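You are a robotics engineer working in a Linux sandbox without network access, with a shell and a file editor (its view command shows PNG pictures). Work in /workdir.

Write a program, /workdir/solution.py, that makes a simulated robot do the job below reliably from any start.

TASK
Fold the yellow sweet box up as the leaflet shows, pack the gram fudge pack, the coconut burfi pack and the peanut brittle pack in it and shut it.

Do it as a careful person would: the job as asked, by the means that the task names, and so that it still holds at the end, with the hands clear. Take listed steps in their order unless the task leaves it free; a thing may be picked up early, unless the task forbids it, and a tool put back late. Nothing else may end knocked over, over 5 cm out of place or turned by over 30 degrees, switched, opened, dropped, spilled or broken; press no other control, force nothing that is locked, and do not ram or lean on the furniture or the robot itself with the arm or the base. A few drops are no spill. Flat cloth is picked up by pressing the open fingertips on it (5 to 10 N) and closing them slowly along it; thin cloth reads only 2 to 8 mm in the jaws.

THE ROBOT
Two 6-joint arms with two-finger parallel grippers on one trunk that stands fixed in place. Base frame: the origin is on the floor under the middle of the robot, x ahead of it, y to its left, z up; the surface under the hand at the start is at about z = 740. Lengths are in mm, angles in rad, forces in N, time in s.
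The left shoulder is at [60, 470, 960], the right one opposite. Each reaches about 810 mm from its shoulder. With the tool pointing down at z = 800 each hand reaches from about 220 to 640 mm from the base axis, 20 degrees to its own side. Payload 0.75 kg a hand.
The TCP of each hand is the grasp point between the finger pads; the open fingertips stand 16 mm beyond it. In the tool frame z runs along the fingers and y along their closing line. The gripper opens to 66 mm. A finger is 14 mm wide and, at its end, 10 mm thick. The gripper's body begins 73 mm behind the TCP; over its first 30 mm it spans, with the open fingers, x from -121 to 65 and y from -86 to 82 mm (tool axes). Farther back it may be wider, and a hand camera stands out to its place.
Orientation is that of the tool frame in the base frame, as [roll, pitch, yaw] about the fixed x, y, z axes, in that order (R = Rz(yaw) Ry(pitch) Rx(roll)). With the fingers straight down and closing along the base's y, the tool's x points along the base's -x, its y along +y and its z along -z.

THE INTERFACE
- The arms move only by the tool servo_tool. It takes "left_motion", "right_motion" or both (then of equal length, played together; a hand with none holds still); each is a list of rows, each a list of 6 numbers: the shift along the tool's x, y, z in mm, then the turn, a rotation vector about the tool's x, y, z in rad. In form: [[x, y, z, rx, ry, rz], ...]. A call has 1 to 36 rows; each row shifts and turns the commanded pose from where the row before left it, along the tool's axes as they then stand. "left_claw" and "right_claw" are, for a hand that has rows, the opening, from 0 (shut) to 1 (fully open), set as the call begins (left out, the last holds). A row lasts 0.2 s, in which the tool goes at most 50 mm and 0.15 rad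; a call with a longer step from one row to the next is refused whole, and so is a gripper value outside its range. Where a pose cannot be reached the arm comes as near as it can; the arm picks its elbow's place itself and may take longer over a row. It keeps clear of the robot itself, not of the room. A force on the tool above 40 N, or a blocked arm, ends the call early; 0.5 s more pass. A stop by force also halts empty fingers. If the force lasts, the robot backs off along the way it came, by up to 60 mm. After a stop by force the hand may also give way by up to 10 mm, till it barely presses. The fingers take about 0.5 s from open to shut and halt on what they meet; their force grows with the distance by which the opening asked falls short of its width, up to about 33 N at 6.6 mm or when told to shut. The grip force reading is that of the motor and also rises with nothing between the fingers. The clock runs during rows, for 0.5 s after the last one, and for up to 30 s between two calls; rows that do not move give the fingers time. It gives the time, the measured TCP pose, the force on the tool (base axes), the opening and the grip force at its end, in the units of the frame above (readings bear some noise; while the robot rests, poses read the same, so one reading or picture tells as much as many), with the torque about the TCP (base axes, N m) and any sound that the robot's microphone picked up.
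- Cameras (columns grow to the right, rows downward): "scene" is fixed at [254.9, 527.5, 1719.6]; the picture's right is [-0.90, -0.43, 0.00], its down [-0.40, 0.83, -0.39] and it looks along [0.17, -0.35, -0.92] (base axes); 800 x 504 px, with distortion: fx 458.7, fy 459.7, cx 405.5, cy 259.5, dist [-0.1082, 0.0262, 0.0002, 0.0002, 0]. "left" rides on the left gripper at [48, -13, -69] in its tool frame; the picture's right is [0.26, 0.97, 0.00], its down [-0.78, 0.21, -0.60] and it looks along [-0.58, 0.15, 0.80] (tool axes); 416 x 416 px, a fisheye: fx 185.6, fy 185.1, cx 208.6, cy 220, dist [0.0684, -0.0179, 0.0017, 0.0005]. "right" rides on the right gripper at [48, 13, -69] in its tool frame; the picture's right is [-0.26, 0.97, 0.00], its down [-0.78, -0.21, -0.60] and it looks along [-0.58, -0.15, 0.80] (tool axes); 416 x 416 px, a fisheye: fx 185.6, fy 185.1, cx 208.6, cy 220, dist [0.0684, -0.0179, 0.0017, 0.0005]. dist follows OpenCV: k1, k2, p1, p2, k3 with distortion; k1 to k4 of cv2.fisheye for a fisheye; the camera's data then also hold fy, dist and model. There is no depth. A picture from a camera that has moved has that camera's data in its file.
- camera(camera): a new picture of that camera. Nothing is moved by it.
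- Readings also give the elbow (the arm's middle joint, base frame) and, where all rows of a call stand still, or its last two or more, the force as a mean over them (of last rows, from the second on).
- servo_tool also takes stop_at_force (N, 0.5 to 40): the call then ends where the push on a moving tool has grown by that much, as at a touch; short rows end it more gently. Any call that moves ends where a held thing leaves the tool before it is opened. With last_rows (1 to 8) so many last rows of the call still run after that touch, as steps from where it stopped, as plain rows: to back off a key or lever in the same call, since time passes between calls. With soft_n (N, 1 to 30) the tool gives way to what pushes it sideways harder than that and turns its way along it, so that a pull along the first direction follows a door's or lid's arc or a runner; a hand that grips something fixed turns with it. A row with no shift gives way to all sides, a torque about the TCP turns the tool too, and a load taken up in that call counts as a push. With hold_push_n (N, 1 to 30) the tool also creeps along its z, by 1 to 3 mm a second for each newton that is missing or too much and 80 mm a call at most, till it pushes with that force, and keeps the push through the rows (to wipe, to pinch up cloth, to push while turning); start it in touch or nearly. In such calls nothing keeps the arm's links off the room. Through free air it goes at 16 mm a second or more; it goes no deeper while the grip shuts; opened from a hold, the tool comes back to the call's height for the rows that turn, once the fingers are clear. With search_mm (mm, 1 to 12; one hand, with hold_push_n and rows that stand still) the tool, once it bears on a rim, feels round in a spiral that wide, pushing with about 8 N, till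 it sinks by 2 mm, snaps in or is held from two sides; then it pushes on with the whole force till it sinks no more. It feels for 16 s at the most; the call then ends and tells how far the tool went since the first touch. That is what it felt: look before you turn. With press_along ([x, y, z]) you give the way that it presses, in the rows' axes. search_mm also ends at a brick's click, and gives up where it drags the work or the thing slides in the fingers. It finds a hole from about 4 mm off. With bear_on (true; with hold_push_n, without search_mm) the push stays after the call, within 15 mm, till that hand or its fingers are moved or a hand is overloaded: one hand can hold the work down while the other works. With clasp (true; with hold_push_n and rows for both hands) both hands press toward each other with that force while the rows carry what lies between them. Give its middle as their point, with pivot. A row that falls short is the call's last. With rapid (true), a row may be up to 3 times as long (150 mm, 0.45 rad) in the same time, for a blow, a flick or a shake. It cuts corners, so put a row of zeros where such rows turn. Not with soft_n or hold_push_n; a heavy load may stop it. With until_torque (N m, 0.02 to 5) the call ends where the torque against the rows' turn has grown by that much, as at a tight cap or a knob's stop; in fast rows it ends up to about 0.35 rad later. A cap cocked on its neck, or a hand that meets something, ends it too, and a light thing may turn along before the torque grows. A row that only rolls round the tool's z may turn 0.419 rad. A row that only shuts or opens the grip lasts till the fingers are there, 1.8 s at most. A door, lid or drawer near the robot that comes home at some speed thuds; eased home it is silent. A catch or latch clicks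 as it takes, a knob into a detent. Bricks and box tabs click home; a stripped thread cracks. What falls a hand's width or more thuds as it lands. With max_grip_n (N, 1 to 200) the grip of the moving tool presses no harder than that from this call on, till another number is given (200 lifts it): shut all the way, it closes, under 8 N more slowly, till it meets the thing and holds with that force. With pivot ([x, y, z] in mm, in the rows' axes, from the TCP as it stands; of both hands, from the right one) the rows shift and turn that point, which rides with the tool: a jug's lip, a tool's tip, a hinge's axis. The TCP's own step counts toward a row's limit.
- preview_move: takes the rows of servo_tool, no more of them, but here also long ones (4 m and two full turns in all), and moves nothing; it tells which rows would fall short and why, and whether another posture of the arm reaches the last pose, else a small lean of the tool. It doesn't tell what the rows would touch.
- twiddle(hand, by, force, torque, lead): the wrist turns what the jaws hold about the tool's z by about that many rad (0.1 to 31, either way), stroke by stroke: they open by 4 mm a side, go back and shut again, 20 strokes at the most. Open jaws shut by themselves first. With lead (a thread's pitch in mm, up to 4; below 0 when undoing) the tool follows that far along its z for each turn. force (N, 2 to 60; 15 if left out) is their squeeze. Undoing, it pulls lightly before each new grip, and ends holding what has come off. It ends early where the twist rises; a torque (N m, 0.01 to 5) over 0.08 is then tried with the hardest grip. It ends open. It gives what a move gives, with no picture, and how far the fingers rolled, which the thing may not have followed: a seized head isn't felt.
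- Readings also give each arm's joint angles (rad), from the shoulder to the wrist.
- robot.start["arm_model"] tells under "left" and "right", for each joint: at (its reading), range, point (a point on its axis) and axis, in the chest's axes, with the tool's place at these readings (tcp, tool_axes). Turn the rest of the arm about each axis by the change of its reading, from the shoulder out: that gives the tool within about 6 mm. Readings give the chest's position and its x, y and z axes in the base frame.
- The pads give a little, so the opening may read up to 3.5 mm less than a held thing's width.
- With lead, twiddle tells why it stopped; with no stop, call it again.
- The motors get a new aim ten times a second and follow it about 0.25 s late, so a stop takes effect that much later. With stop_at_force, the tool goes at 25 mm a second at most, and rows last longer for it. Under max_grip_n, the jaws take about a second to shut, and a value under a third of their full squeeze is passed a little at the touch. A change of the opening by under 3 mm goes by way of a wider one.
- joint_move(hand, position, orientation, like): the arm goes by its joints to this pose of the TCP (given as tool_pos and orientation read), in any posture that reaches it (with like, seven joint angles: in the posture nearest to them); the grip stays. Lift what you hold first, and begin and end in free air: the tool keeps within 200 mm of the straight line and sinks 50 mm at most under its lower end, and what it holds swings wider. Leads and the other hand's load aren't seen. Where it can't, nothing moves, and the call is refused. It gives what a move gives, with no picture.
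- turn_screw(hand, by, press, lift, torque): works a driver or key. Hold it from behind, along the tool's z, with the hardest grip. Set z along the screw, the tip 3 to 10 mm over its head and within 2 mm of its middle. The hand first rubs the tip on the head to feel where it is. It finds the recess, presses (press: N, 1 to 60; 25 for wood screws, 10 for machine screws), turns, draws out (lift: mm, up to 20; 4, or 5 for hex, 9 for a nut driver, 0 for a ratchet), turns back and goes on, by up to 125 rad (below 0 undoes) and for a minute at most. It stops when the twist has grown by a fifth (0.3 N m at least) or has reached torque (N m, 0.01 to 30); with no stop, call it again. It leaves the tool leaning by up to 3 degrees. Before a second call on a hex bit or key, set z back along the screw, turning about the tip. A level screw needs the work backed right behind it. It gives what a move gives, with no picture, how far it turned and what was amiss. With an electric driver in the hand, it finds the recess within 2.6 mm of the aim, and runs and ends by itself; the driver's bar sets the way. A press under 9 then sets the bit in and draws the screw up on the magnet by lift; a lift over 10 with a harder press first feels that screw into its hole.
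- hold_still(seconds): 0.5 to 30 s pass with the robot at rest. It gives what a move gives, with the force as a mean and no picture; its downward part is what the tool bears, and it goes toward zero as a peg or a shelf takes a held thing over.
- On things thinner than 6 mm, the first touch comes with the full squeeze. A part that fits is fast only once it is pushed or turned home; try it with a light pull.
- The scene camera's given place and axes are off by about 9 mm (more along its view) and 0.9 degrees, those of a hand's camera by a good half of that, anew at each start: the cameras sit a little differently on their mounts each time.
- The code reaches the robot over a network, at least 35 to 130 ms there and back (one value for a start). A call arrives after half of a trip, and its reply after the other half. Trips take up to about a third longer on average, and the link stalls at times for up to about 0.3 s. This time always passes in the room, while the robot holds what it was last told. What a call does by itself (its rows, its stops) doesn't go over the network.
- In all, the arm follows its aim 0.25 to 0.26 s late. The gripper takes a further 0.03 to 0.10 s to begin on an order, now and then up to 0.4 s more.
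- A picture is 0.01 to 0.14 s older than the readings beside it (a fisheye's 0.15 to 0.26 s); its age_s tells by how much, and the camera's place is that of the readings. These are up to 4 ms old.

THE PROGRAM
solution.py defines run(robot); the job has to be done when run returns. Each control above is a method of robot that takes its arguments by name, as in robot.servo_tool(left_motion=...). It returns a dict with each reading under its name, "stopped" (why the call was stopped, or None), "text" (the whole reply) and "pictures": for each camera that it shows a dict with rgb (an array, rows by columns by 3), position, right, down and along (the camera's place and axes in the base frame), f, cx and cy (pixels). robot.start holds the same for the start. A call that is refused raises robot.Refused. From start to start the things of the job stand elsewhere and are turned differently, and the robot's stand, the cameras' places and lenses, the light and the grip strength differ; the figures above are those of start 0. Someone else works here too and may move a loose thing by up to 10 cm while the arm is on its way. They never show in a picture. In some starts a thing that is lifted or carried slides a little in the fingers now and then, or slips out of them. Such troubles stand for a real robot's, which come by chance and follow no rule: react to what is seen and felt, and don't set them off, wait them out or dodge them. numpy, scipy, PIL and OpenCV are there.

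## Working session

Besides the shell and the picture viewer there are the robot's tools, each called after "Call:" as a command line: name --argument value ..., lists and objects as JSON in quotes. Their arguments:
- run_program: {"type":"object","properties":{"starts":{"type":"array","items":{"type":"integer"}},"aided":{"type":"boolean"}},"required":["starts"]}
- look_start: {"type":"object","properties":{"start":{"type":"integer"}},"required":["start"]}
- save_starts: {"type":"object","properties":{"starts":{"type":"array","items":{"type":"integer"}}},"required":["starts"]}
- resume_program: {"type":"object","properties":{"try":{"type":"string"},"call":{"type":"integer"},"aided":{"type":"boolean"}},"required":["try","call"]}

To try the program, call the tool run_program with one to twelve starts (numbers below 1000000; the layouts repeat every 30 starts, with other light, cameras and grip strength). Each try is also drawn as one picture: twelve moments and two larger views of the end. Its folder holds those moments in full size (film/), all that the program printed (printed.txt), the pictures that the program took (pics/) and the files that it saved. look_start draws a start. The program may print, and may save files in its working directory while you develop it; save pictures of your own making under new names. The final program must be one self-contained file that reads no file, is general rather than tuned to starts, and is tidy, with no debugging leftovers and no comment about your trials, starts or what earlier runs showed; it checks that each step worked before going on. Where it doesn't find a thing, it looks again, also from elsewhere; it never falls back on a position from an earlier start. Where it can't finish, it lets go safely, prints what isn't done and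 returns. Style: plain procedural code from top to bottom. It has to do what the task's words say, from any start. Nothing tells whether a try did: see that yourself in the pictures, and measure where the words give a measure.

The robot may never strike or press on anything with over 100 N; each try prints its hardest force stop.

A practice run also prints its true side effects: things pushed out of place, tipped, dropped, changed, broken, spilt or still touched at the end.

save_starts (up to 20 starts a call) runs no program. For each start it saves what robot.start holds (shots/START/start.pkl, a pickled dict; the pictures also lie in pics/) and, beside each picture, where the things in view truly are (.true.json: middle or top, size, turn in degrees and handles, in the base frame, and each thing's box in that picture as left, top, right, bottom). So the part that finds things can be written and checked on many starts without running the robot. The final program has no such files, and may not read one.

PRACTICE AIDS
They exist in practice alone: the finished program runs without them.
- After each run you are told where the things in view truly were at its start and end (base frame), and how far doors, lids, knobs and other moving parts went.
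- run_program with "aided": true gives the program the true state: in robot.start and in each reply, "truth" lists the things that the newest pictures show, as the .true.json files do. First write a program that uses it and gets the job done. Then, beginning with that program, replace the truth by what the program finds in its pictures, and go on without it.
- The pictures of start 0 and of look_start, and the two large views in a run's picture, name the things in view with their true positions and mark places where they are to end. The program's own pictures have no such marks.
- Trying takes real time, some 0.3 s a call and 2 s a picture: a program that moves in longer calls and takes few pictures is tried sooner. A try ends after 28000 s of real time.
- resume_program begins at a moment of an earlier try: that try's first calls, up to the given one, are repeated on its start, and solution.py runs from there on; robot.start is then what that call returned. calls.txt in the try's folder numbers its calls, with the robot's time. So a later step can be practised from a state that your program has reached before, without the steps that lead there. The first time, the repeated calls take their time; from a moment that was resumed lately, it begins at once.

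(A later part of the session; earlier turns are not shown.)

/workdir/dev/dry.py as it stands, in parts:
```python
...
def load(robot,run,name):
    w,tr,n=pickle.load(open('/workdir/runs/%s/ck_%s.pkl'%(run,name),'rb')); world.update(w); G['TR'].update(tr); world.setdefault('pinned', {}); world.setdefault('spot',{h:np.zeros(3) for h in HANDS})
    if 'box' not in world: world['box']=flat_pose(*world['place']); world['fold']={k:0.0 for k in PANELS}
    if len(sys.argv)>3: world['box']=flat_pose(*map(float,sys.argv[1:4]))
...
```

```bash
cd /workdir
grep -n "put_in" runs/059_start0/trace.txt | sed -n 12,24p | sed 's/  */ /g; s/\[ /[/g; s/bw=.*rlw/rlw/' | cut -c1-150; ls runs/*/obs_*.pkl | wc -l; ls runs/*/obs_*.pkl | cut -d/ -f2 | uniq -c | tr '\n' ' '
cat > tmp/show.py <<'E'
import pickle,sys,cv2,numpy as np
ims=[]
for f in sys.argv[2:]:
    o=pickle.load(open(f,'rb')); ims.append(np.vstack([p['rgb'] for p in o['pics'][:2]]))
cv2.imwrite(sys.argv[1],np.hstack(ims)[...,::-1])
E
python3 tmp/show.py tmp/a.png runs/039_start0/obs_04.pkl runs/043_start0/obs_04.pkl runs/055_start0/obs_08.pkl runs/059_start0/obs_17.pkl
```

```text
200:676 l put_in>settle>move 1 tip [-49.5 -27.2 33.1] miss [0.2 0.7 -0.6] F [3.3 1.9 -6.7] g 41.2 rlw=92.0 | box [401, 341, 741] yaw -65 tilt 0
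201:677 l put_in>move 5 tip [-53.6 -28.3 14.1] miss [0.2 -0.4 0.4] F [2.4 0.7 3. ] g 41.2 rlw=92.0 | box [401, 341, 741] yaw -65 tilt 0
202:678 l put_in>set_grip>move 3 tip [-47.2 -27.7 14. ] miss [-0.1 -0.3 0.3] F [1.1 0.3 1.9] g 50.4 rlw=91.9 | box [397, 346, 741] yaw -66 tilt 0
203:679 l put_in>move 9 tip [3.5 -27.2 103.7] miss [-2.6 -0.9 -1.9] F [0.8 0.2 -4.6] g 50.3 rlw=91.9 | box [397, 346, 741] yaw -66 tilt 0
204:680 l put_in>move 4 tip [43.4 -87.7 131. ] miss [-3.9 0.9 -3. ] F [0.3 -0. -6.1] g 50.3 rlw=91.9 | box [397, 346, 741] yaw -66 tilt 0
205:681 l put_in>swing 19 tip [160.3 -130.9 201.3] miss [2.4 -4.3 -2.7] F [-8.9 -1.5 -2.5] g 65.9 rlw=91.9 | box [397, 346, 741] yaw -66 tilt 0
227:711 l put_in>swing 21 tip [152. -131.2 201.2] miss [2.1 -1.2 -2.8] F [-10. -1.7 -2.9] g 65.9 rlw=91.9 | box [397, 346, 741] yaw -66 tilt 0
228:712 l put_in>take>swing 10 tip [210.7 -180.2 92.5] miss [1.7 -0.4 -1.5] F [-9.7 -1.5 2. ] g 60.2 rlw=91.9 | box [397, 346, 741] yaw -66 tilt 0
229:713 l put_in>take>move 3 tip [211.6 -180.8 37.2] miss [2.4 -1. -1.8] F [2.1 0.3 3.7] g 60.2 rlw=91.9 | box [397, 346, 741] yaw -66 tilt 0
230:714 l put_in>take>settle>move 1 tip [207.8 -180. 36.3] miss [-1.3 -0.1 -2.7] F [11.9 1.4 -4. ] g 60.2 rlw=91.9 | box [397, 346, 741] yaw -66 tilt 
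231:715 l put_in>take>settle>move 1 tip [209.2 -180.1 39.5] miss [-0.1 -0.2 0.5] F [1.7 -0.2 -6. ] g 60.2 rlw=91.9 | box [397, 346, 741] yaw -66 tilt 
232:716 l put_in>take>move 5 tip [209.5 -179.8 5.4] miss [0.2 0.1 1.4] F [1.8 -0.3 3.8] g 60.2 rlw=91.9 | box [397, 346, 741] yaw -66 tilt 0
233:717 l put_in>take>set_grip>move 3 tip [209.2 -180.2 4.2] miss [-0. -0.2 0.2] F [-0.3 -1.1 4.6] g 41.1 rlw=91.9 | box [397, 346, 741] yaw -66 tilt 
144
      6 033_start0       4 034_start0       7 035_start0       7 036_start0       3 037_start0       9 038_start0      10 039_start0       3 040_start0      10 041_start0       8 042_start0       7 043_start0       2 044_start0       1 045_start0       3 046_start0       2 047_start0       2 048_start0       3 049_start0       1 050_start0       2 051_start0       2 052_start0       2 053_start0       6 054_start0       8 055_start0       4 056_start0       7 057_start0       6 058_start0      19 059_start0 
```

View /workdir/tmp/a.png

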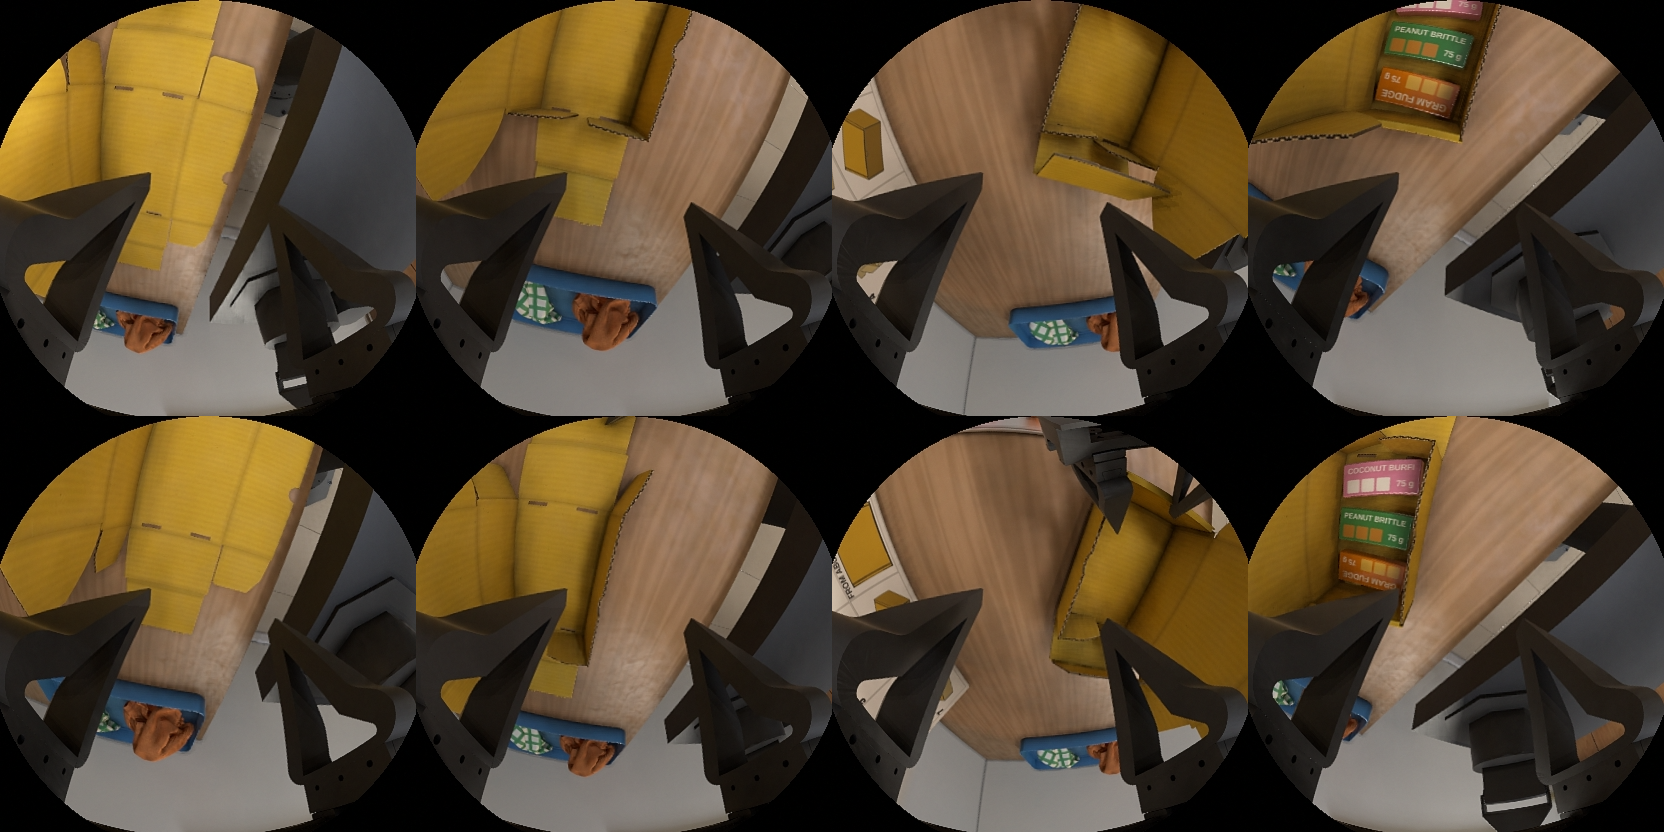

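```bash
cd /workdir && ls && wc -l src/*.py dev/*.py && cat b && cat src/a_arm.py
```

```text
b
ck
dev
lastlog
pics
runs
shots
solution.py
src
start0
tmp
tr
   329 src/a_arm.py
   232 src/b_cam.py
    62 src/c_survey.py
    51 src/d_box.py
   360 src/f_fold.py
   156 src/g_pack.py
    56 dev/dry.py
    15 dev/e1.py
    19 dev/e10.py
    32 dev/e11.py
    24 dev/e12.py
    23 dev/e13.py
    26 dev/e14.py
    37 dev/e15.py
     9 dev/e16.py
    15 dev/e17.py
    12 dev/e18.py
     7 dev/e19.py
    18 dev/e2.py
     5 dev/e20.py
    10 dev/e21.py
    16 dev/e22.py
    10 dev/e23.py
    23 dev/e24.py
    33 dev/e25.py
    23 dev/e3.py
    24 dev/e4.py
    25 dev/e5.py
    21 dev/e6.py
    14 dev/e7.py
     7 dev/e8.py
    27 dev/e9.py
   112 dev/h.py
    96 dev/lib0.py
    23 dev/lib1.py
    15 dev/mont.py
    22 dev/off.py
    44 dev/p0.py
    94 dev/vis0.py
  2127 total
#!/bin/bash
cd /workdir; cat src/[a-y]_*.py dev/h.py "$@" > solution.py; python3 -c "import ast;ast.parse(open('/workdir/solution.py').read())"
"""Folds the yellow sweet box, packs the three sweet packs in it and shuts it.

Lengths are in mm. Poses are 4 x 4 matrices. The box frame has its origin in the
middle of the box's floor, x to the right and y toward the lid.
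"""
import cv2
import numpy as np
from scipy.ndimage import map_coordinates
from scipy.optimize import least_squares
from scipy.spatial.transform import Rotation, Slerp

TABLE = 740.0
HANDS = ("left", "right")
SIDE = {"left": -1.0, "right": 1.0}
UP = np.array([0.0, 0.0, 1.0])

UPPER_ARM, ELBOW_OFFSET, FOREARM, HAND_LENGTH = 300.0, 59.55, 300.0, 199.7
JOINT_LOW = np.array([-3.0, -1.8, 0.3, -3.0, 0.15, -3.0])
JOINT_HIGH = np.array([3.0, 1.18, 3.05, 3.0, 2.15, 3.0])
JOINT_STIFFNESS = np.array([43.0, 265.0, 227.0, 10.4, 37.0, 10.4])
JOINT_LAG = np.radians([0.15, 1.1, 0.27, 0.15, 0.22, 0.15])
TIP, PAD, OPENING = 16.0, 10.0, 66.0

world = {}


class Trouble(Exception):
    """A step did not work and cannot be put right."""


# ---------------------------------------------------------------- geometry

def unit(v):
    v = np.asarray(v, float)
    return v / np.linalg.norm(v)


def sind(degrees):
    return np.sin(np.radians(degrees))


def cosd(degrees):
    return np.cos(np.radians(degrees))


def wrap(degrees):
    return (degrees + 180.0) % 360.0 - 180.0


def rot_y(a):
    c, s = np.cos(a), np.sin(a)
    return np.array([[c, 0, s], [0, 1, 0], [-s, 0, c]])


def rot_z(a):
    c, s = np.cos(a), np.sin(a)
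    return np.array([[c, -s, 0], [s, c, 0], [0, 0, 1]])


def rotation(vector):
    return cv2.Rodrigues(np.asarray(vector, float))[0]


def rotation_vector(matrix):
    return Rotation.from_matrix(matrix).as_rotvec()


def pose(position=(0, 0, 0), axes=np.eye(3)):
    result = np.eye(4)
    result[:3, :3], result[:3, 3] = axes, position
    return result


def inverse(p):
    return pose(-p[:3, :3].T @ p[:3, 3], p[:3, :3].T)


def apply(p, points):
    return np.asarray(points, float) @ p[:3, :3].T + p[:3, 3]


def turn_about(point, axis, degrees):
    axes = rotation(unit(axis) * np.radians(degrees))
    return pose(point - axes @ np.asarray(point, float), axes)


def flat_pose(x, y, yaw, z=TABLE):
    return pose((x, y, z), rot_z(np.radians(yaw)))


def yaw_of(p):
    return np.degrees(np.arctan2(p[1, 0], p[0, 0]))


def tool_axes(along, closing):
    z = unit(along)
    y = unit(closing - z * (np.asarray(closing, float) @ z))
    return np.column_stack([np.cross(y, z), y, z])


def leaning(heading, tilt):
    """The direction that points down, tilted toward a heading."""
    return np.array([cosd(heading) * sind(tilt), sind(heading) * sind(tilt), -cosd(tilt)])


def tool_at(point, axes, spot=(0, 0, TIP)):
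    """The tool pose that puts a spot of the tool on a point."""
    return pose(np.asarray(point, float) - axes @ np.asarray(spot, float), axes)


def raised(p, height):
    return pose(UP * height) @ p


# ---------------------------------------------------------------- the arms

def arm_points(hand, q):
    """The tool pose, the elbow and the wrist for these joint angles."""
    axes = rot_z(SIDE[hand] * q[0]) @ rot_y(q[1])
    elbow = world["shoulder"][hand] + axes @ [ELBOW_OFFSET, 0, UPPER_ARM]
    axes = axes @ rot_y(q[2])
    wrist = elbow + axes[:, 2] * FOREARM
    axes = axes @ rot_z(SIDE[hand] * q[3]) @ rot_y(q[4]) @ rot_z(SIDE[hand] * q[5])
    return pose(wrist + axes[:, 2] * HAND_LENGTH, axes), elbow, wrist


def forward(hand, q):
    return arm_points(hand, q)[0]


def joints_for(hand, p):
    """The joint angles for a tool pose; beyond reach, those of the stretched arm."""
    wrist = p[:3, 3] - p[:3, 2] * HAND_LENGTH - world["shoulder"][hand]
    upper, skew = np.hypot(ELBOW_OFFSET, UPPER_ARM), np.arctan2(ELBOW_OFFSET, UPPER_ARM)
    bend = np.arccos(np.clip((wrist @ wrist - upper ** 2 - FOREARM ** 2) / (2 * upper * FOREARM), -1, 1))
    heading = np.arctan2(wrist[1], wrist[0])
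    lift = (np.arctan2(np.hypot(wrist[0], wrist[1]), wrist[2]) - skew
            - np.arctan2(FOREARM * np.sin(bend), upper + FOREARM * np.cos(bend)))
    m = (rot_z(heading) @ rot_y(lift + bend + skew)).T @ p[:3, :3]
    s = SIDE[hand]
    return np.array([s * heading, lift, bend + skew, s * np.arctan2(m[1, 2], m[0, 2]),
                     np.arccos(np.clip(m[2, 2], -1, 1)), s * np.arctan2(m[2, 1], -m[2, 0])])


def room_in_joints(hand, poses):
    """How far (rad) the joints stay from their ends through these poses; below 0 they are out of reach."""
    q = np.array([joints_for(hand, p) for p in poses])
    if np.any(np.abs(np.diff(q, axis=0)) > np.pi):
        return -1.0
    return min((q - JOINT_LOW).min(), (JOINT_HIGH - q).min())


def jacobian(hand, q):
    """The tool's shift (m) and turn per joint angle."""
    here = forward(hand, q)
    columns = []
    for step in 1e-5 * np.eye(6):
        there = forward(hand, q + step)
        spin = there[:3, :3] @ here[:3, :3].T
        columns.append(np.r_[(there[:3, 3] - here[:3, 3]) / 1000, spin[2, 1], spin[0, 2], spin[1, 0]] / 1e-5)
    return np.array(columns).T


def read_pose(hand):
    reply = world["reply"]
    return pose(reply[hand + "_tool_pos"], Rotation.from_euler("xyz", reply[hand + "_orientation"]).as_matrix())


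def read_joints(hand):
    coarse = np.delete(world["reply"][hand + "_joint angles"], 2)
    fine = joints_for(hand, read_pose(hand))
    return fine if np.abs(fine - coarse).max() < 0.02 else coarse


def true_joints(hand):
    return read_joints(hand) + world["offset"][hand]


def true_pose(hand):
    return forward(hand, true_joints(hand))


def aimed_pose(hand):
    return forward(hand, world["aim"][hand])


def gap(hand):
    return world["reply"][hand + "_finger_gap"]


def friction_and_sag(hand, q):
    """How far each joint lags behind its command, and how far the weight pulls it."""
    tool, elbow, wrist = arm_points(hand, q)
    out = rot_z(SIDE[hand] * q[0])[:, 0]
    levers = (np.array([elbow, wrist, tool[:3, 3]]) - world["shoulder"][hand]) @ out
    load = levers @ [0.0092, 0.0092, 0.004]
    return JOINT_LAG, np.radians([0, 0.2 * load - 0.95, 0.1, 0, 0, 0])


def start_arms(robot):
    start = robot.start
    world.update(robot=robot, reply=start, sounds="", pinned={})
    world["shoulder"] = {h: np.array(start["arm_model"][h]["point"][1]) + [0, 0, 960] for h in HANDS}
    for key in ("offset", "lead", "trim"):
        world[key] = {h: np.zeros(6) for h in HANDS}
    world["push"] = {h: np.zeros(3) for h in HANDS}
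    world["spot"] = {h: np.zeros(3) for h in HANDS}
    world["aim"] = {h: read_joints(h) for h in HANDS}
    world["command"] = {h: read_pose(h) for h in HANDS}


def between(a, b, count):
    turns = Slerp([0, 1], Rotation.from_matrix([a[:3, :3], b[:3, :3]]))
    return [pose(a[:3, 3] + (b[:3, 3] - a[:3, 3]) * t, turns(t).as_matrix())
            for t in np.arange(1, count + 1) / count]


def steps_between(a, b, step, turn):
    angle = np.linalg.norm(rotation_vector(a[:3, :3].T @ b[:3, :3]))
    return max(1, int(np.ceil(max(np.linalg.norm(b[:3, 3] - a[:3, 3]) / step, angle / turn) - 1e-6)))


def joint_path(hand, poses, step=25.0, turn=0.1):
    """Joint angles along straight lines through the poses."""
    way = [aimed_pose(hand)]
    for goal in poses:
        way += between(way[-1], goal, steps_between(way[-1], goal, step, turn))
    if len(way) > 1 and room_in_joints(hand, way[1:]) < 0:
        raise Trouble(f"the {hand} arm cannot reach where it is needed")
    return [joints_for(hand, p) for p in way[1:]]


def spring_for(hand, q, force):
    """How far the joints give way when the hand presses with this force at its spot of contact."""
    lever = forward(hand, q)[:3, :3] @ world["spot"][hand] / 1000
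    return jacobian(hand, q).T @ np.r_[force, np.cross(lever, force)] / JOINT_STIFFNESS


def command_for(hand, q):
    """The pose to command so that the soft joints come to q and press with the hand's push."""
    lag, sag = friction_and_sag(hand, q)
    world["lead"][hand] = np.clip(world["lead"][hand] + 12 * (q - world["aim"][hand]), -lag, lag)
    world["aim"][hand] = q
    spring = spring_for(hand, q, world["push"][hand])
    return forward(hand, q - world["offset"][hand] + world["lead"][hand] + world["trim"][hand] + spring - sag)


def play(paths, grips=None, parts=1, **options):
    """Plays joint paths, one entry a row. Returns False if they were stopped by force or by the arm's reach."""
    count = max(len(path) for path in paths.values())
    rows = {hand: [] for hand in paths}
    for i in range(count):
        goals = {h: command_for(h, path[min(i, len(path) - 1)]) for h, path in paths.items()}
        pieces = max(parts, *(steps_between(world["command"][h], goals[h], 48.0, 0.145) for h in paths))
        for hand in paths:
            for p in between(world["command"][hand], goals[hand], pieces):
                step = inverse(world["command"][hand]) @ p
                rows[hand].append(np.r_[step[:3, 3], rotation_vector(step[:3, :3])].tolist())
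                world["command"][hand] = p
    for first in range(0, max(len(r) for r in rows.values()), 36):
        call = {hand + "_motion": rows[hand][first:first + 36] for hand in paths}
        for hand, width in (grips or {}).items():
            call[hand + "_claw"] = float(np.clip(width / OPENING, 0, 1))
        world["reply"] = reply = world["robot"].servo_tool(**call, **options)
        world["sounds"] += str(reply.get("heard", ""))
        if reply["stopped"] or any("out of reach" in key for key in reply):
            world["command"] = {hand: read_pose(hand) for hand in HANDS}
            if "left the tool" in str(reply["stopped"]):
                return play({hand: rest_of(hand, paths.get(hand, [world["aim"][hand]])) for hand in HANDS}, grips, 3)
            for hand in HANDS:
                world["aim"][hand] = true_joints(hand)
                world["lead"][hand], world["trim"][hand], world["push"][hand] = np.zeros(6), np.zeros(6), np.zeros(3)
            return False
    return True


def rest_of(hand, path):
    return path[np.linalg.norm(np.array(path) - true_joints(hand), axis=1).argmin():]


def move(hand, *poses, grip=None, step=25.0, turn=0.1, wait=0, **options):
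    """Moves a hand along straight lines; the grip (mm) is set as the move begins."""
    path = joint_path(hand, poses, step, turn) or [world["aim"][hand]]
    return play({hand: path + [path[-1]] * wait}, None if grip is None else {hand: grip}, **options)


def set_grip(hand, width, wait=2, **options):
    return move(hand, grip=width, wait=wait, **options)


def press(hand, force, spot=None):
    """Leans the hand on what it touches with this force (N, base axes) at a spot of the tool."""
    q, before = world["aim"][hand], world["push"][hand]
    if spot is not None:
        world["spot"][hand] = np.asarray(spot, float)
    change = np.asarray(force, float) - before
    world["lead"][hand] = np.clip(world["lead"][hand] + 6 * spring_for(hand, q, change), -JOINT_LAG, JOINT_LAG)
    world["push"][hand] = np.asarray(force, float)
    return play({hand: [q]}, parts=int(np.linalg.norm(change) / 4) + 2)


def settle(hand, tolerance=1.2, tries=3):
    """Trims the command until the hand, in free air, stands where it is aimed."""
    for _ in range(tries):
        q = world["aim"][hand]
        miss = q - true_joints(hand)
        effect = jacobian(hand, q) * miss
        if np.linalg.norm(effect[:3].sum(1)) * 1000 < tolerance and np.linalg.norm(effect[3:].sum(1)) < 0.008:
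            return
        matters = np.maximum(np.linalg.norm(effect[:3], axis=0) * 1000, np.abs(miss) * 120) > 0.4 * tolerance
        lead = np.where(matters, np.sign(miss) * friction_and_sag(hand, q)[0], world["lead"][hand])
        onward = matters & (lead * world["lead"][hand] > 0)
        trim = world["trim"][hand] + np.where(onward, miss, np.where(matters, 0.5 * miss, 0))
        world["trim"][hand], world["lead"][hand] = np.clip(trim, -0.1, 0.1), lead
        move(hand)


def swing_path(hand, goal):
    """A path that is straight in the joints."""
    if room_in_joints(hand, [goal]) < 0:
        raise Trouble(f"the {hand} arm cannot reach where it is needed")
    q, target = world["aim"][hand], joints_for(hand, goal)
    count = int(max(np.abs(target - q).max() / 0.11, np.linalg.norm(goal[:3, 3] - aimed_pose(hand)[:3, 3]) / 32)) + 1
    world["trim"][hand] = np.zeros(6)
    return [q + (target - q) * (i + 1) / count for i in range(count)]


def swing(hand, goal, grip=None):
    return play({hand: swing_path(hand, goal)}, None if grip is None else {hand: grip})
```

```bash
cd /workdir && cat src/b_cam.py src/c_survey.py src/d_box.py
```

```text
# ---------------------------------------------------------------- cameras

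def given_camera(picture):
    axes = np.column_stack([picture["right"], picture["down"], picture["along"]])
    return pose(picture["position"], Rotation.from_matrix(axes).as_matrix())


def project(picture, camera, points):
    q = (np.asarray(points, float) - camera[:3, 3]) @ camera[:3, :3]
    k = picture["dist"]
    if picture["model"] == "fisheye":
        radius = np.hypot(q[..., 0], q[..., 1]) + 1e-9
        t = np.minimum(np.arctan2(radius, q[..., 2]), 1.7)
        scale = t * (1 + t ** 2 * (k[0] + t ** 2 * (k[1] + t ** 2 * (k[2] + t ** 2 * k[3])))) / radius
        x, y = q[..., 0] * scale, q[..., 1] * scale
    else:
        depth = np.maximum(q[..., 2], 1e-3)
        a, b = q[..., 0] / depth, q[..., 1] / depth
        r2 = np.minimum(a * a + b * b, 3.0)
        scale = 1 + r2 * (k[0] + r2 * (k[1] + r2 * k[4]))
        x = a * scale + 2 * k[2] * a * b + k[3] * (r2 + 2 * a * a)
        y = b * scale + k[2] * (r2 + 2 * b * b) + 2 * k[3] * a * b
    return np.stack([picture["f"] * x + picture["cx"], picture["fy"] * y + picture["cy"]], -1)


def sample(image, pixels):
    return map_coordinates(image, [pixels[..., 1], pixels[..., 0]], order=1)


def prepare(picture, name):
    """Adds to a picture what the searches need, and the arms' readings at that moment."""
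    rgb = cv2.GaussianBlur(picture["rgb"].astype(np.float32), (0, 0), 0.7)
    return dict(picture, name=name, smooth=rgb, bright=rgb.max(-1),
                yellow=(rgb[..., 1] - rgb[..., 2]) / (rgb[..., 1] + rgb[..., 2] + 8),
                joints={h: read_joints(h) for h in HANDS}, gaps={h: gap(h) for h in HANDS})


def look(name):
    if name in HANDS:
        world["reply"] = world["robot"].hold_still(seconds=0.5)
    return prepare(world["robot"].camera(camera=name)["pictures"][name], name)


def camera_of(picture):
    name = picture["name"]
    if name == "scene":
        return world["mount"][name]
    return forward(name, picture["joints"][name] + world["offset"][name]) @ world["mount"][name]


def nudged(p, change):
    return pose(p[:3, 3] + change[:3], rotation(change[3:6]) @ p[:3, :3])


def image_normals(picture, camera, points, tangents, outward):
    """The pixels of edge points and the edges' outward normals in the picture."""
    pixels = project(picture, camera, points)
    along = project(picture, camera, points + 0.5 * tangents) - pixels
    normals = np.stack([along[:, 1], -along[:, 0]], -1) / (np.linalg.norm(along, axis=1, keepdims=True) + 1e-9)
    sign = ((project(picture, camera, points + 0.5 * outward) - pixels) * normals).sum(1)
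    return pixels, normals * np.where(sign < 0, -1, 1)[:, None]


def peaks(response, places):
    """The place and height of each row's maximum, and whether it is a true peak."""
    k = np.clip(response.argmax(1), 1, response.shape[1] - 2)
    a, b, c = (response[np.arange(len(k)), k + d] for d in (-1, 0, 1))
    shift = np.clip(0.5 * (a - c) / (a - 2 * b + c - 1e-9), -1, 1) * (places[1] - places[0])
    return places[k] + shift, b, (b >= a) & (b >= c) & (a > 0) & (c > 0)


def top_view(picture, xs, ys, height=TABLE):
    """The picture resampled on a level grid; rows follow xs and columns ys."""
    grid = np.stack(np.meshgrid(xs, ys, [height], indexing="ij"), -1)[:, :, 0]
    pixels = project(picture, camera_of(picture), grid).astype(np.float32)
    return cv2.remap(picture["smooth"], pixels[..., 0], pixels[..., 1], cv2.INTER_LINEAR)


# ---------------------------------------------------------------- calibration

CARD = 1.6
HALF_OUTLINE = np.array([
    (10, -133.2), (94, -133.2), (94, -131.7), (128, -129.5), (151.2, -114.5), (151.2, -66), (151.5, -62.2),
    (169.5, -62.2), (169.5, -59), (245.7, -56), (245.7, -44), (247.6, -43), (247.6, -20), (245.7, -19),
    (245.7, 19), (247.6, 20), (247.6, 43), (245.7, 44), (245.7, 56), (169.5, 59), (169.5, 62.2), (151.5, 62.2),
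    (151.2, 66), (151.2, 115), (128, 130), (98, 132), (98, 137), (110, 141.5), (126.5, 153.5), (151.9, 185),
    (151.9, 226), (87.5, 249), (87.5, 254), (83.7, 254), (83.7, 300), (79.5, 310.5), (73.5, 316.5), (63, 321.2),
    (0, 321.2)])
OUTLINE = np.vstack([HALF_OUTLINE, HALF_OUTLINE[-2::-1] * [-1, 1]])


def edge_samples(corners, spacing=6.0):
    """Points, tangents and outward normals along a counterclockwise chain of corners."""
    points, tangents = [], []
    for a, b in zip(corners[:-1], corners[1:]):
        length = np.linalg.norm(b - a)
        count = max(1, int((length - 3) / spacing)) if length > 7 else 0
        for i in range(count):
            tangents.append(np.r_[(b - a) / length, 0])
            points.append(np.r_[a, 0] + tangents[-1] * (1.5 + (length - 3) * (i + 0.5) / count))
    points, tangents = np.reshape(points, (-1, 3)), np.reshape(tangents, (-1, 3))
    return points, tangents, np.cross(tangents, UP)


def outline_edges(picture, camera, box, reach):
    """Finds the flat blank's outline within reach (pixels) of where it is expected."""
    points, tangents, outward = edge_samples(OUTLINE)
    points = points + UP * CARD
    pixels, normals = image_normals(picture, camera, apply(box, points), tangents @ box[:3, :3].T,
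                                    outward @ box[:3, :3].T)
    places = np.arange(-reach - 2, reach + 2.01, 0.5)
    scan = pixels[:, None] + normals[:, None] * places[:, None]
    yellow, bright = sample(picture["yellow"], scan), sample(picture["bright"], scan)
    alike = np.minimum(bright[:, :-4], bright[:, 4:]) > 0.5 * np.maximum(bright[:, :-4], bright[:, 4:])
    fall = (yellow[:, :-4] - yellow[:, 4:]) * (alike & (yellow[:, :-4] > 0.25) & (yellow[:, 4:] > 0.03))
    shift, height, good = peaks(fall, places[2:-2])
    good &= height > 0.08
    return points[good], (pixels + normals * shift[:, None])[good], normals[good]


def edge_misses(picture, camera, points, pixels, normals):
    return ((project(picture, camera, points) - pixels) * normals).sum(1)


def camera_on_blank(picture, box, reaches):
    """The camera pose that best lays the blank's outline on the picture, and the edges found."""
    guess, change = camera_of(picture), np.zeros(6)
    scale = np.array([20, 20, 20, 0.07, 0.07, 0.07])
    for reach in reaches:
        points, pixels, normals = outline_edges(picture, nudged(guess, change * scale), box, reach)

        def misses(x):
            return np.r_[edge_misses(picture, nudged(guess, x * scale), apply(box, points), pixels, normals), x]

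        change = least_squares(misses, change, loss="cauchy", f_scale=max(0.5, reach / 4)).x
    return (points, pixels, normals), np.abs(misses(change)[:-6])


def finger_edges(hand, opening):
    """Points, tangents and outward directions on the outline of the two fingertips."""
    points, tangents, outward = [], [], []
    for side in (-1, 1):
        far = side * SIDE[hand] > 0
        front, back = np.array([8.56, side * opening / 2, TIP]), np.array([-1.76, side * opening / 2, TIP])
        inside = np.array([3, side * (opening / 2 + 2), 0])
        lines = [(front, unit(back - front), np.linspace(2, 8, 6)),
                 (back, np.array([-0.099 if far else -0.211, 0, -1]), np.linspace(2, 18, 10)),
                 (front, np.array([0.244 if far else 0.218, side * 0.35, -1]), np.linspace(2, 18, 10))]
        for origin, direction, places in lines:
            for t in places:
                points.append(origin + direction * t)
                tangents.append(direction)
                outward.append(unit(points[-1] - inside))
    return np.array(points), np.array(tangents), np.array(outward)


def find_fingers(picture, mount):
    """Finds the open fingertips in a hand's picture; they show how its camera sits."""
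    points, tangents, outward = finger_edges(picture["name"], OPENING)
    normals = image_normals(picture, mount, points, tangents, outward)[1]
    red = picture["smooth"][..., 0]
    shifts = np.stack(np.meshgrid(*[np.arange(-13, 13.1)] * 3), -1).reshape(-1, 3)
    pixels = project(picture, mount, points - shifts[:, None])
    contrast = np.log((sample(red, pixels + 2 * normals) + 25) / (sample(red, pixels - 2 * normals) + 25))
    shift = shifts[np.clip(contrast, -0.5, 0.5).mean(1).argmax()]
    for reach in (4, 2, 2):
        pixels, places = project(picture, mount, points - shift), np.arange(-reach - 1, reach + 1.01, 0.25)
        scan = sample(red, pixels[:, None] + normals[:, None] * places[:, None])
        rise = scan[:, 8:] - scan[:, :-8]
        weight = np.maximum(rise - 0.5 * rise.max(1, keepdims=True), 0) + 1e-9
        pixels = pixels + normals * ((weight * places[4:-4]).sum(1) / weight.sum(1))[:, None]
        good = rise.max(1) > 12
        shift = least_squares(lambda x: np.r_[edge_misses(picture, mount, points - x, pixels, normals) * good, x / 20],
                              shift, loss="cauchy", f_scale=0.5).x
    return shift, (points[good], pixels[good], normals[good])


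def find_blank(pictures):
    """Searches the whole table for the flat blank. Returns x, y, yaw and a score up to 1."""
    cell = 4.0
    xs, ys = np.arange(-200, 1000, cell), np.arange(-450, 1000, cell)
    votes = np.zeros((len(xs), len(ys)), np.float32)
    for picture in pictures:
        rgb = top_view(picture, xs, ys)
        yellow = (rgb[..., 1] - rgb[..., 2]) / (rgb[..., 1] + rgb[..., 2] + 8)
        is_yellow = (yellow > 0.3) & (rgb[..., 1] > 0.68 * rgb[..., 0]) & (rgb[..., 1] < rgb[..., 0] * 1.05)
        votes += np.where(is_yellow, 1, np.where(rgb.max(-1) > 70, -1, 0))
    votes, best, half = np.clip(votes, -1, 1), (0, 0, 0, -1), 88
    for yaw in range(-180, 180, 3):
        corners = OUTLINE @ rot_z(np.radians(yaw))[:2, :2].T / cell + half
        shape = cv2.fillPoly(np.zeros((2 * half + 1, 2 * half + 1), np.float32),
                             [np.round(corners[:, ::-1]).astype(np.int32)], 1)
        template = 2 * shape - cv2.dilate(shape, np.ones((9, 9)))
        scores = cv2.matchTemplate(votes, template, cv2.TM_CCORR) / shape.sum()
        row, column = np.unravel_index(scores.argmax(), scores.shape)
        best = max(best, (xs[row + half], ys[column + half], yaw, scores.max()), key=lambda b: b[3])
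    return best


def calibrate(pictures, fingers):
    """Fits the joints' offsets, the cameras' mounts and the blank's place to pictures of the flat blank."""
    place, mounts = np.array(world["place"]), world["given"]
    scale = np.r_[[20, 20, 5], [0.035] * 12, ([5] * 3 + [0.007] * 3) * 2, [8] * 3 + [0.012] * 3]

    def adopt(x):
        x = x * scale
        world["place"] = place + x[:3]
        world["offset"] = {"left": x[3:9], "right": x[9:15]}
        world["mount"] = {name: nudged(mounts[name], x[i:i + 6])
                          for name, i in (("left", 15), ("right", 21), ("scene", 27))}
        return flat_pose(*world["place"])

    def misses(x):
        box = adopt(x)
        parts = [edge_misses(p, camera_of(p), apply(box, e[0]), e[1], e[2]) for p, e in views]
        parts += [edge_misses(p, world["mount"][p["name"]], *e) for p, e in fingers]
        return np.concatenate(parts + [x])

    views = []
    for picture in pictures:
        edges, miss = camera_on_blank(picture, flat_pose(*place), (24, 16, 10, 6, 4, 2.5))
        if np.sum(miss < 0.7) > max(35, 0.6 * len(miss)):
            views.append((picture, edges))
    x = least_squares(misses, np.zeros(len(scale)), loss="soft_l1", max_nfev=25).x
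    for reach in (4, 2):
        box = adopt(x)
        views = [(p, outline_edges(p, camera_of(p), box, reach)) for p in pictures]
        x = least_squares(misses, x, loss="cauchy", f_scale=0.6, max_nfev=15).x
    box = adopt(x)
    return [np.sum(np.abs(edge_misses(p, camera_of(p), apply(box, e[0]), e[1], e[2])) < 1) for p, e in views]


# ---------------------------------------------------------------- looking round

PARK = {"left": (250, 640, 980), "right": (330, -200, 980)}


def downward(hand, position, roll=0.0):
    """The tool pose at a position with the fingers down and the wrist's roll in degrees."""
    out = np.asarray(position, float) - world["shoulder"][hand]
    return pose(position, tool_axes(-UP, rot_z(np.radians(roll)) @ np.cross(UP, out)))


def park(hand):
    swing(hand, downward(hand, PARK[hand]))


def survey_poses(hand, count):
    """Poses that differ widely in every joint and from which the hand's camera sees the blank."""
    middle = apply(flat_pose(*world["place"]), (0, 40, 0))
    low, high = {"left": ((290, -150, 110), (500, 170, 190)), "right": ((280, -330, 120), (450, -60, 190))}[hand]
    random, options = np.random.default_rng(0), []
    while len(options) < 150:
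        position = random.uniform(low, high) + [0, middle[1], TABLE]
        along = leaning(random.uniform(0, 360), random.uniform(0, 40 if hand == "left" else 50))
        p = pose(position, tool_axes(along, leaning(random.uniform(0, 360), 90)))
        q = joints_for(hand, p)
        tool, _, wrist = arm_points(hand, q)
        camera = p @ world["mount"][hand]
        if (np.allclose(tool, p, atol=0.01) and np.all(q > JOINT_LOW + 0.1) and np.all(q < JOINT_HIGH - 0.1)
                and q[4] > 0.3 and abs(q[3]) < 1.1 and abs(q[5]) < 1.9 and 230 < wrist[0] < 580
                and apply(p, (-121, 0, -100))[0] < 570 and unit(middle - camera[:3, 3]) @ camera[:3, 2] > 0.85):
            options.append(q)
    options, chosen = np.array(options), [world["aim"][hand]]
    spread = options.std(0)
    for _ in range(count):
        distances = np.linalg.norm((options[:, None] - np.array(chosen)) / spread, axis=2).min(1)
        chosen.append(options[distances.argmax()])
    return [forward(hand, q) for q in sorted(chosen[1:], key=lambda q: q[5])]


def survey():
    """Finds the blank, looks at it from many sides and so learns where hands and cameras truly are."""
    start = {name: prepare(picture, name) for name, picture in world["robot"].start["pictures"].items()}
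    world["given"] = {h: inverse(read_pose(h)) @ given_camera(start[h]) for h in HANDS}
    world["given"]["scene"] = given_camera(start["scene"])
    world["mount"], fingers = dict(world["given"]), []
    for hand in HANDS:
        shift, edges = find_fingers(start[hand], world["given"][hand])
        world["mount"][hand] = pose(shift) @ world["given"][hand]
        fingers.append((start[hand], edges))
    park("left")
    pictures = [look("scene"), start["left"]]
    *world["place"], score = find_blank(pictures)
    if score < 0.5:
        raise Trouble("the flat box was not found")
    for hand, count in (("left", 8), ("right", 6)):
        for p in survey_poses(hand, count):
            swing(hand, p)
            pictures.append(look(hand))
        park(hand)
    return calibrate(pictures, fingers)


# ---------------------------------------------------------------- the box as a chain of panels

def side_panels(side, s):
    corners = {
        "outer": [(97, -62.2), (169.5, -62.2), (169.5, 62.2), (97, 62.2)],
        "top": [(169.5, -59), (175.3, -59), (175.3, 59), (169.5, 59)],
        "inner": [(175.3, -59), (245.7, -56), (245.7, 56), (175.3, 59)],
        "front ear": [(94.1, -131.7), (128, -129.5), (151.2, -114.5), (151.2, -66), (94.1, -63.5)],
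        "back ear": [(94.1, 63.5), (151.2, 66), (151.2, 115), (128, 130), (94.1, 132)],
        "wing": [(87.5, 137), (98, 137), (110, 141.5), (126.5, 153.5), (151.9, 185), (151.9, 226), (87.5, 249)]}
    parents = {"outer": "floor", "top": side + " outer", "inner": side + " top", "front ear": "front",
               "back ear": "back", "wing": "lid"}
    return {side + " " + name: (parents[name], (s * points[0][0], 0), (s, 0), np.array(points)[::s] * [s, 1])
            for name, points in corners.items()}


# name: parent, a point of the crease, the way the flat panel points from it, corners on the flat blank
PANELS = {
    "floor": (None, (0, 0), (1, 0), np.array([(-97, -61), (97, -61), (97, 61), (-97, 61)])),
    "front": ("floor", (0, -61), (0, -1), np.array([(-94.1, -133.2), (94.1, -133.2), (94.1, -61), (-94.1, -61)])),
    "back": ("floor", (0, 61), (0, 1), np.array([(-94.1, 61), (94.1, 61), (94.1, 133.8), (-94.1, 133.8)])),
    "lid": ("back", (0, 133.8), (0, 1), np.array([(-87.5, 133.8), (87.5, 133.8), (87.5, 253.6), (-87.5, 253.6)])),
    "tuck": ("lid", (0, 253.6), (0, 1), np.array([
        (-83.7, 253.6), (83.7, 253.6), (83.7, 300), (79.5, 310.5), (73.5, 316.5), (63, 321.2), (-63, 321.2),
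        (-73.5, 316.5), (-79.5, 310.5), (-83.7, 300)])),
    **side_panels("left", -1), **side_panels("right", 1)}


def panel_poses(box, folds):
    """For each panel, the pose that takes it from the flat blank to where it is."""
    poses = {"floor": box}
    for name, (parent, point, out, _) in PANELS.items():
        if parent:
            poses[name] = poses[parent] @ turn_about(np.r_[point, CARD / 2], (out[1], -out[0], 0), folds[name])
    return poses


def crease(name, along=0.0, **folds):
    """A frame on a crease: x the way the unfolded panel points, z to its inner side.

    It lies at the blank's coordinate along; folds replace the angles last seen."""
    parent, point, out, _ = PANELS[name]
    point, out = np.r_[point + along * np.abs(out[::-1]), CARD / 2], np.r_[out, 0.0]
    frame = pose(point, np.column_stack([out, np.cross(UP, out), UP]))
    return panel_poses(world["box"], {**world["fold"], **folds})[parent] @ frame


def folded(frame, degrees):
    return frame @ pose(axes=rot_y(-np.radians(degrees)))
```

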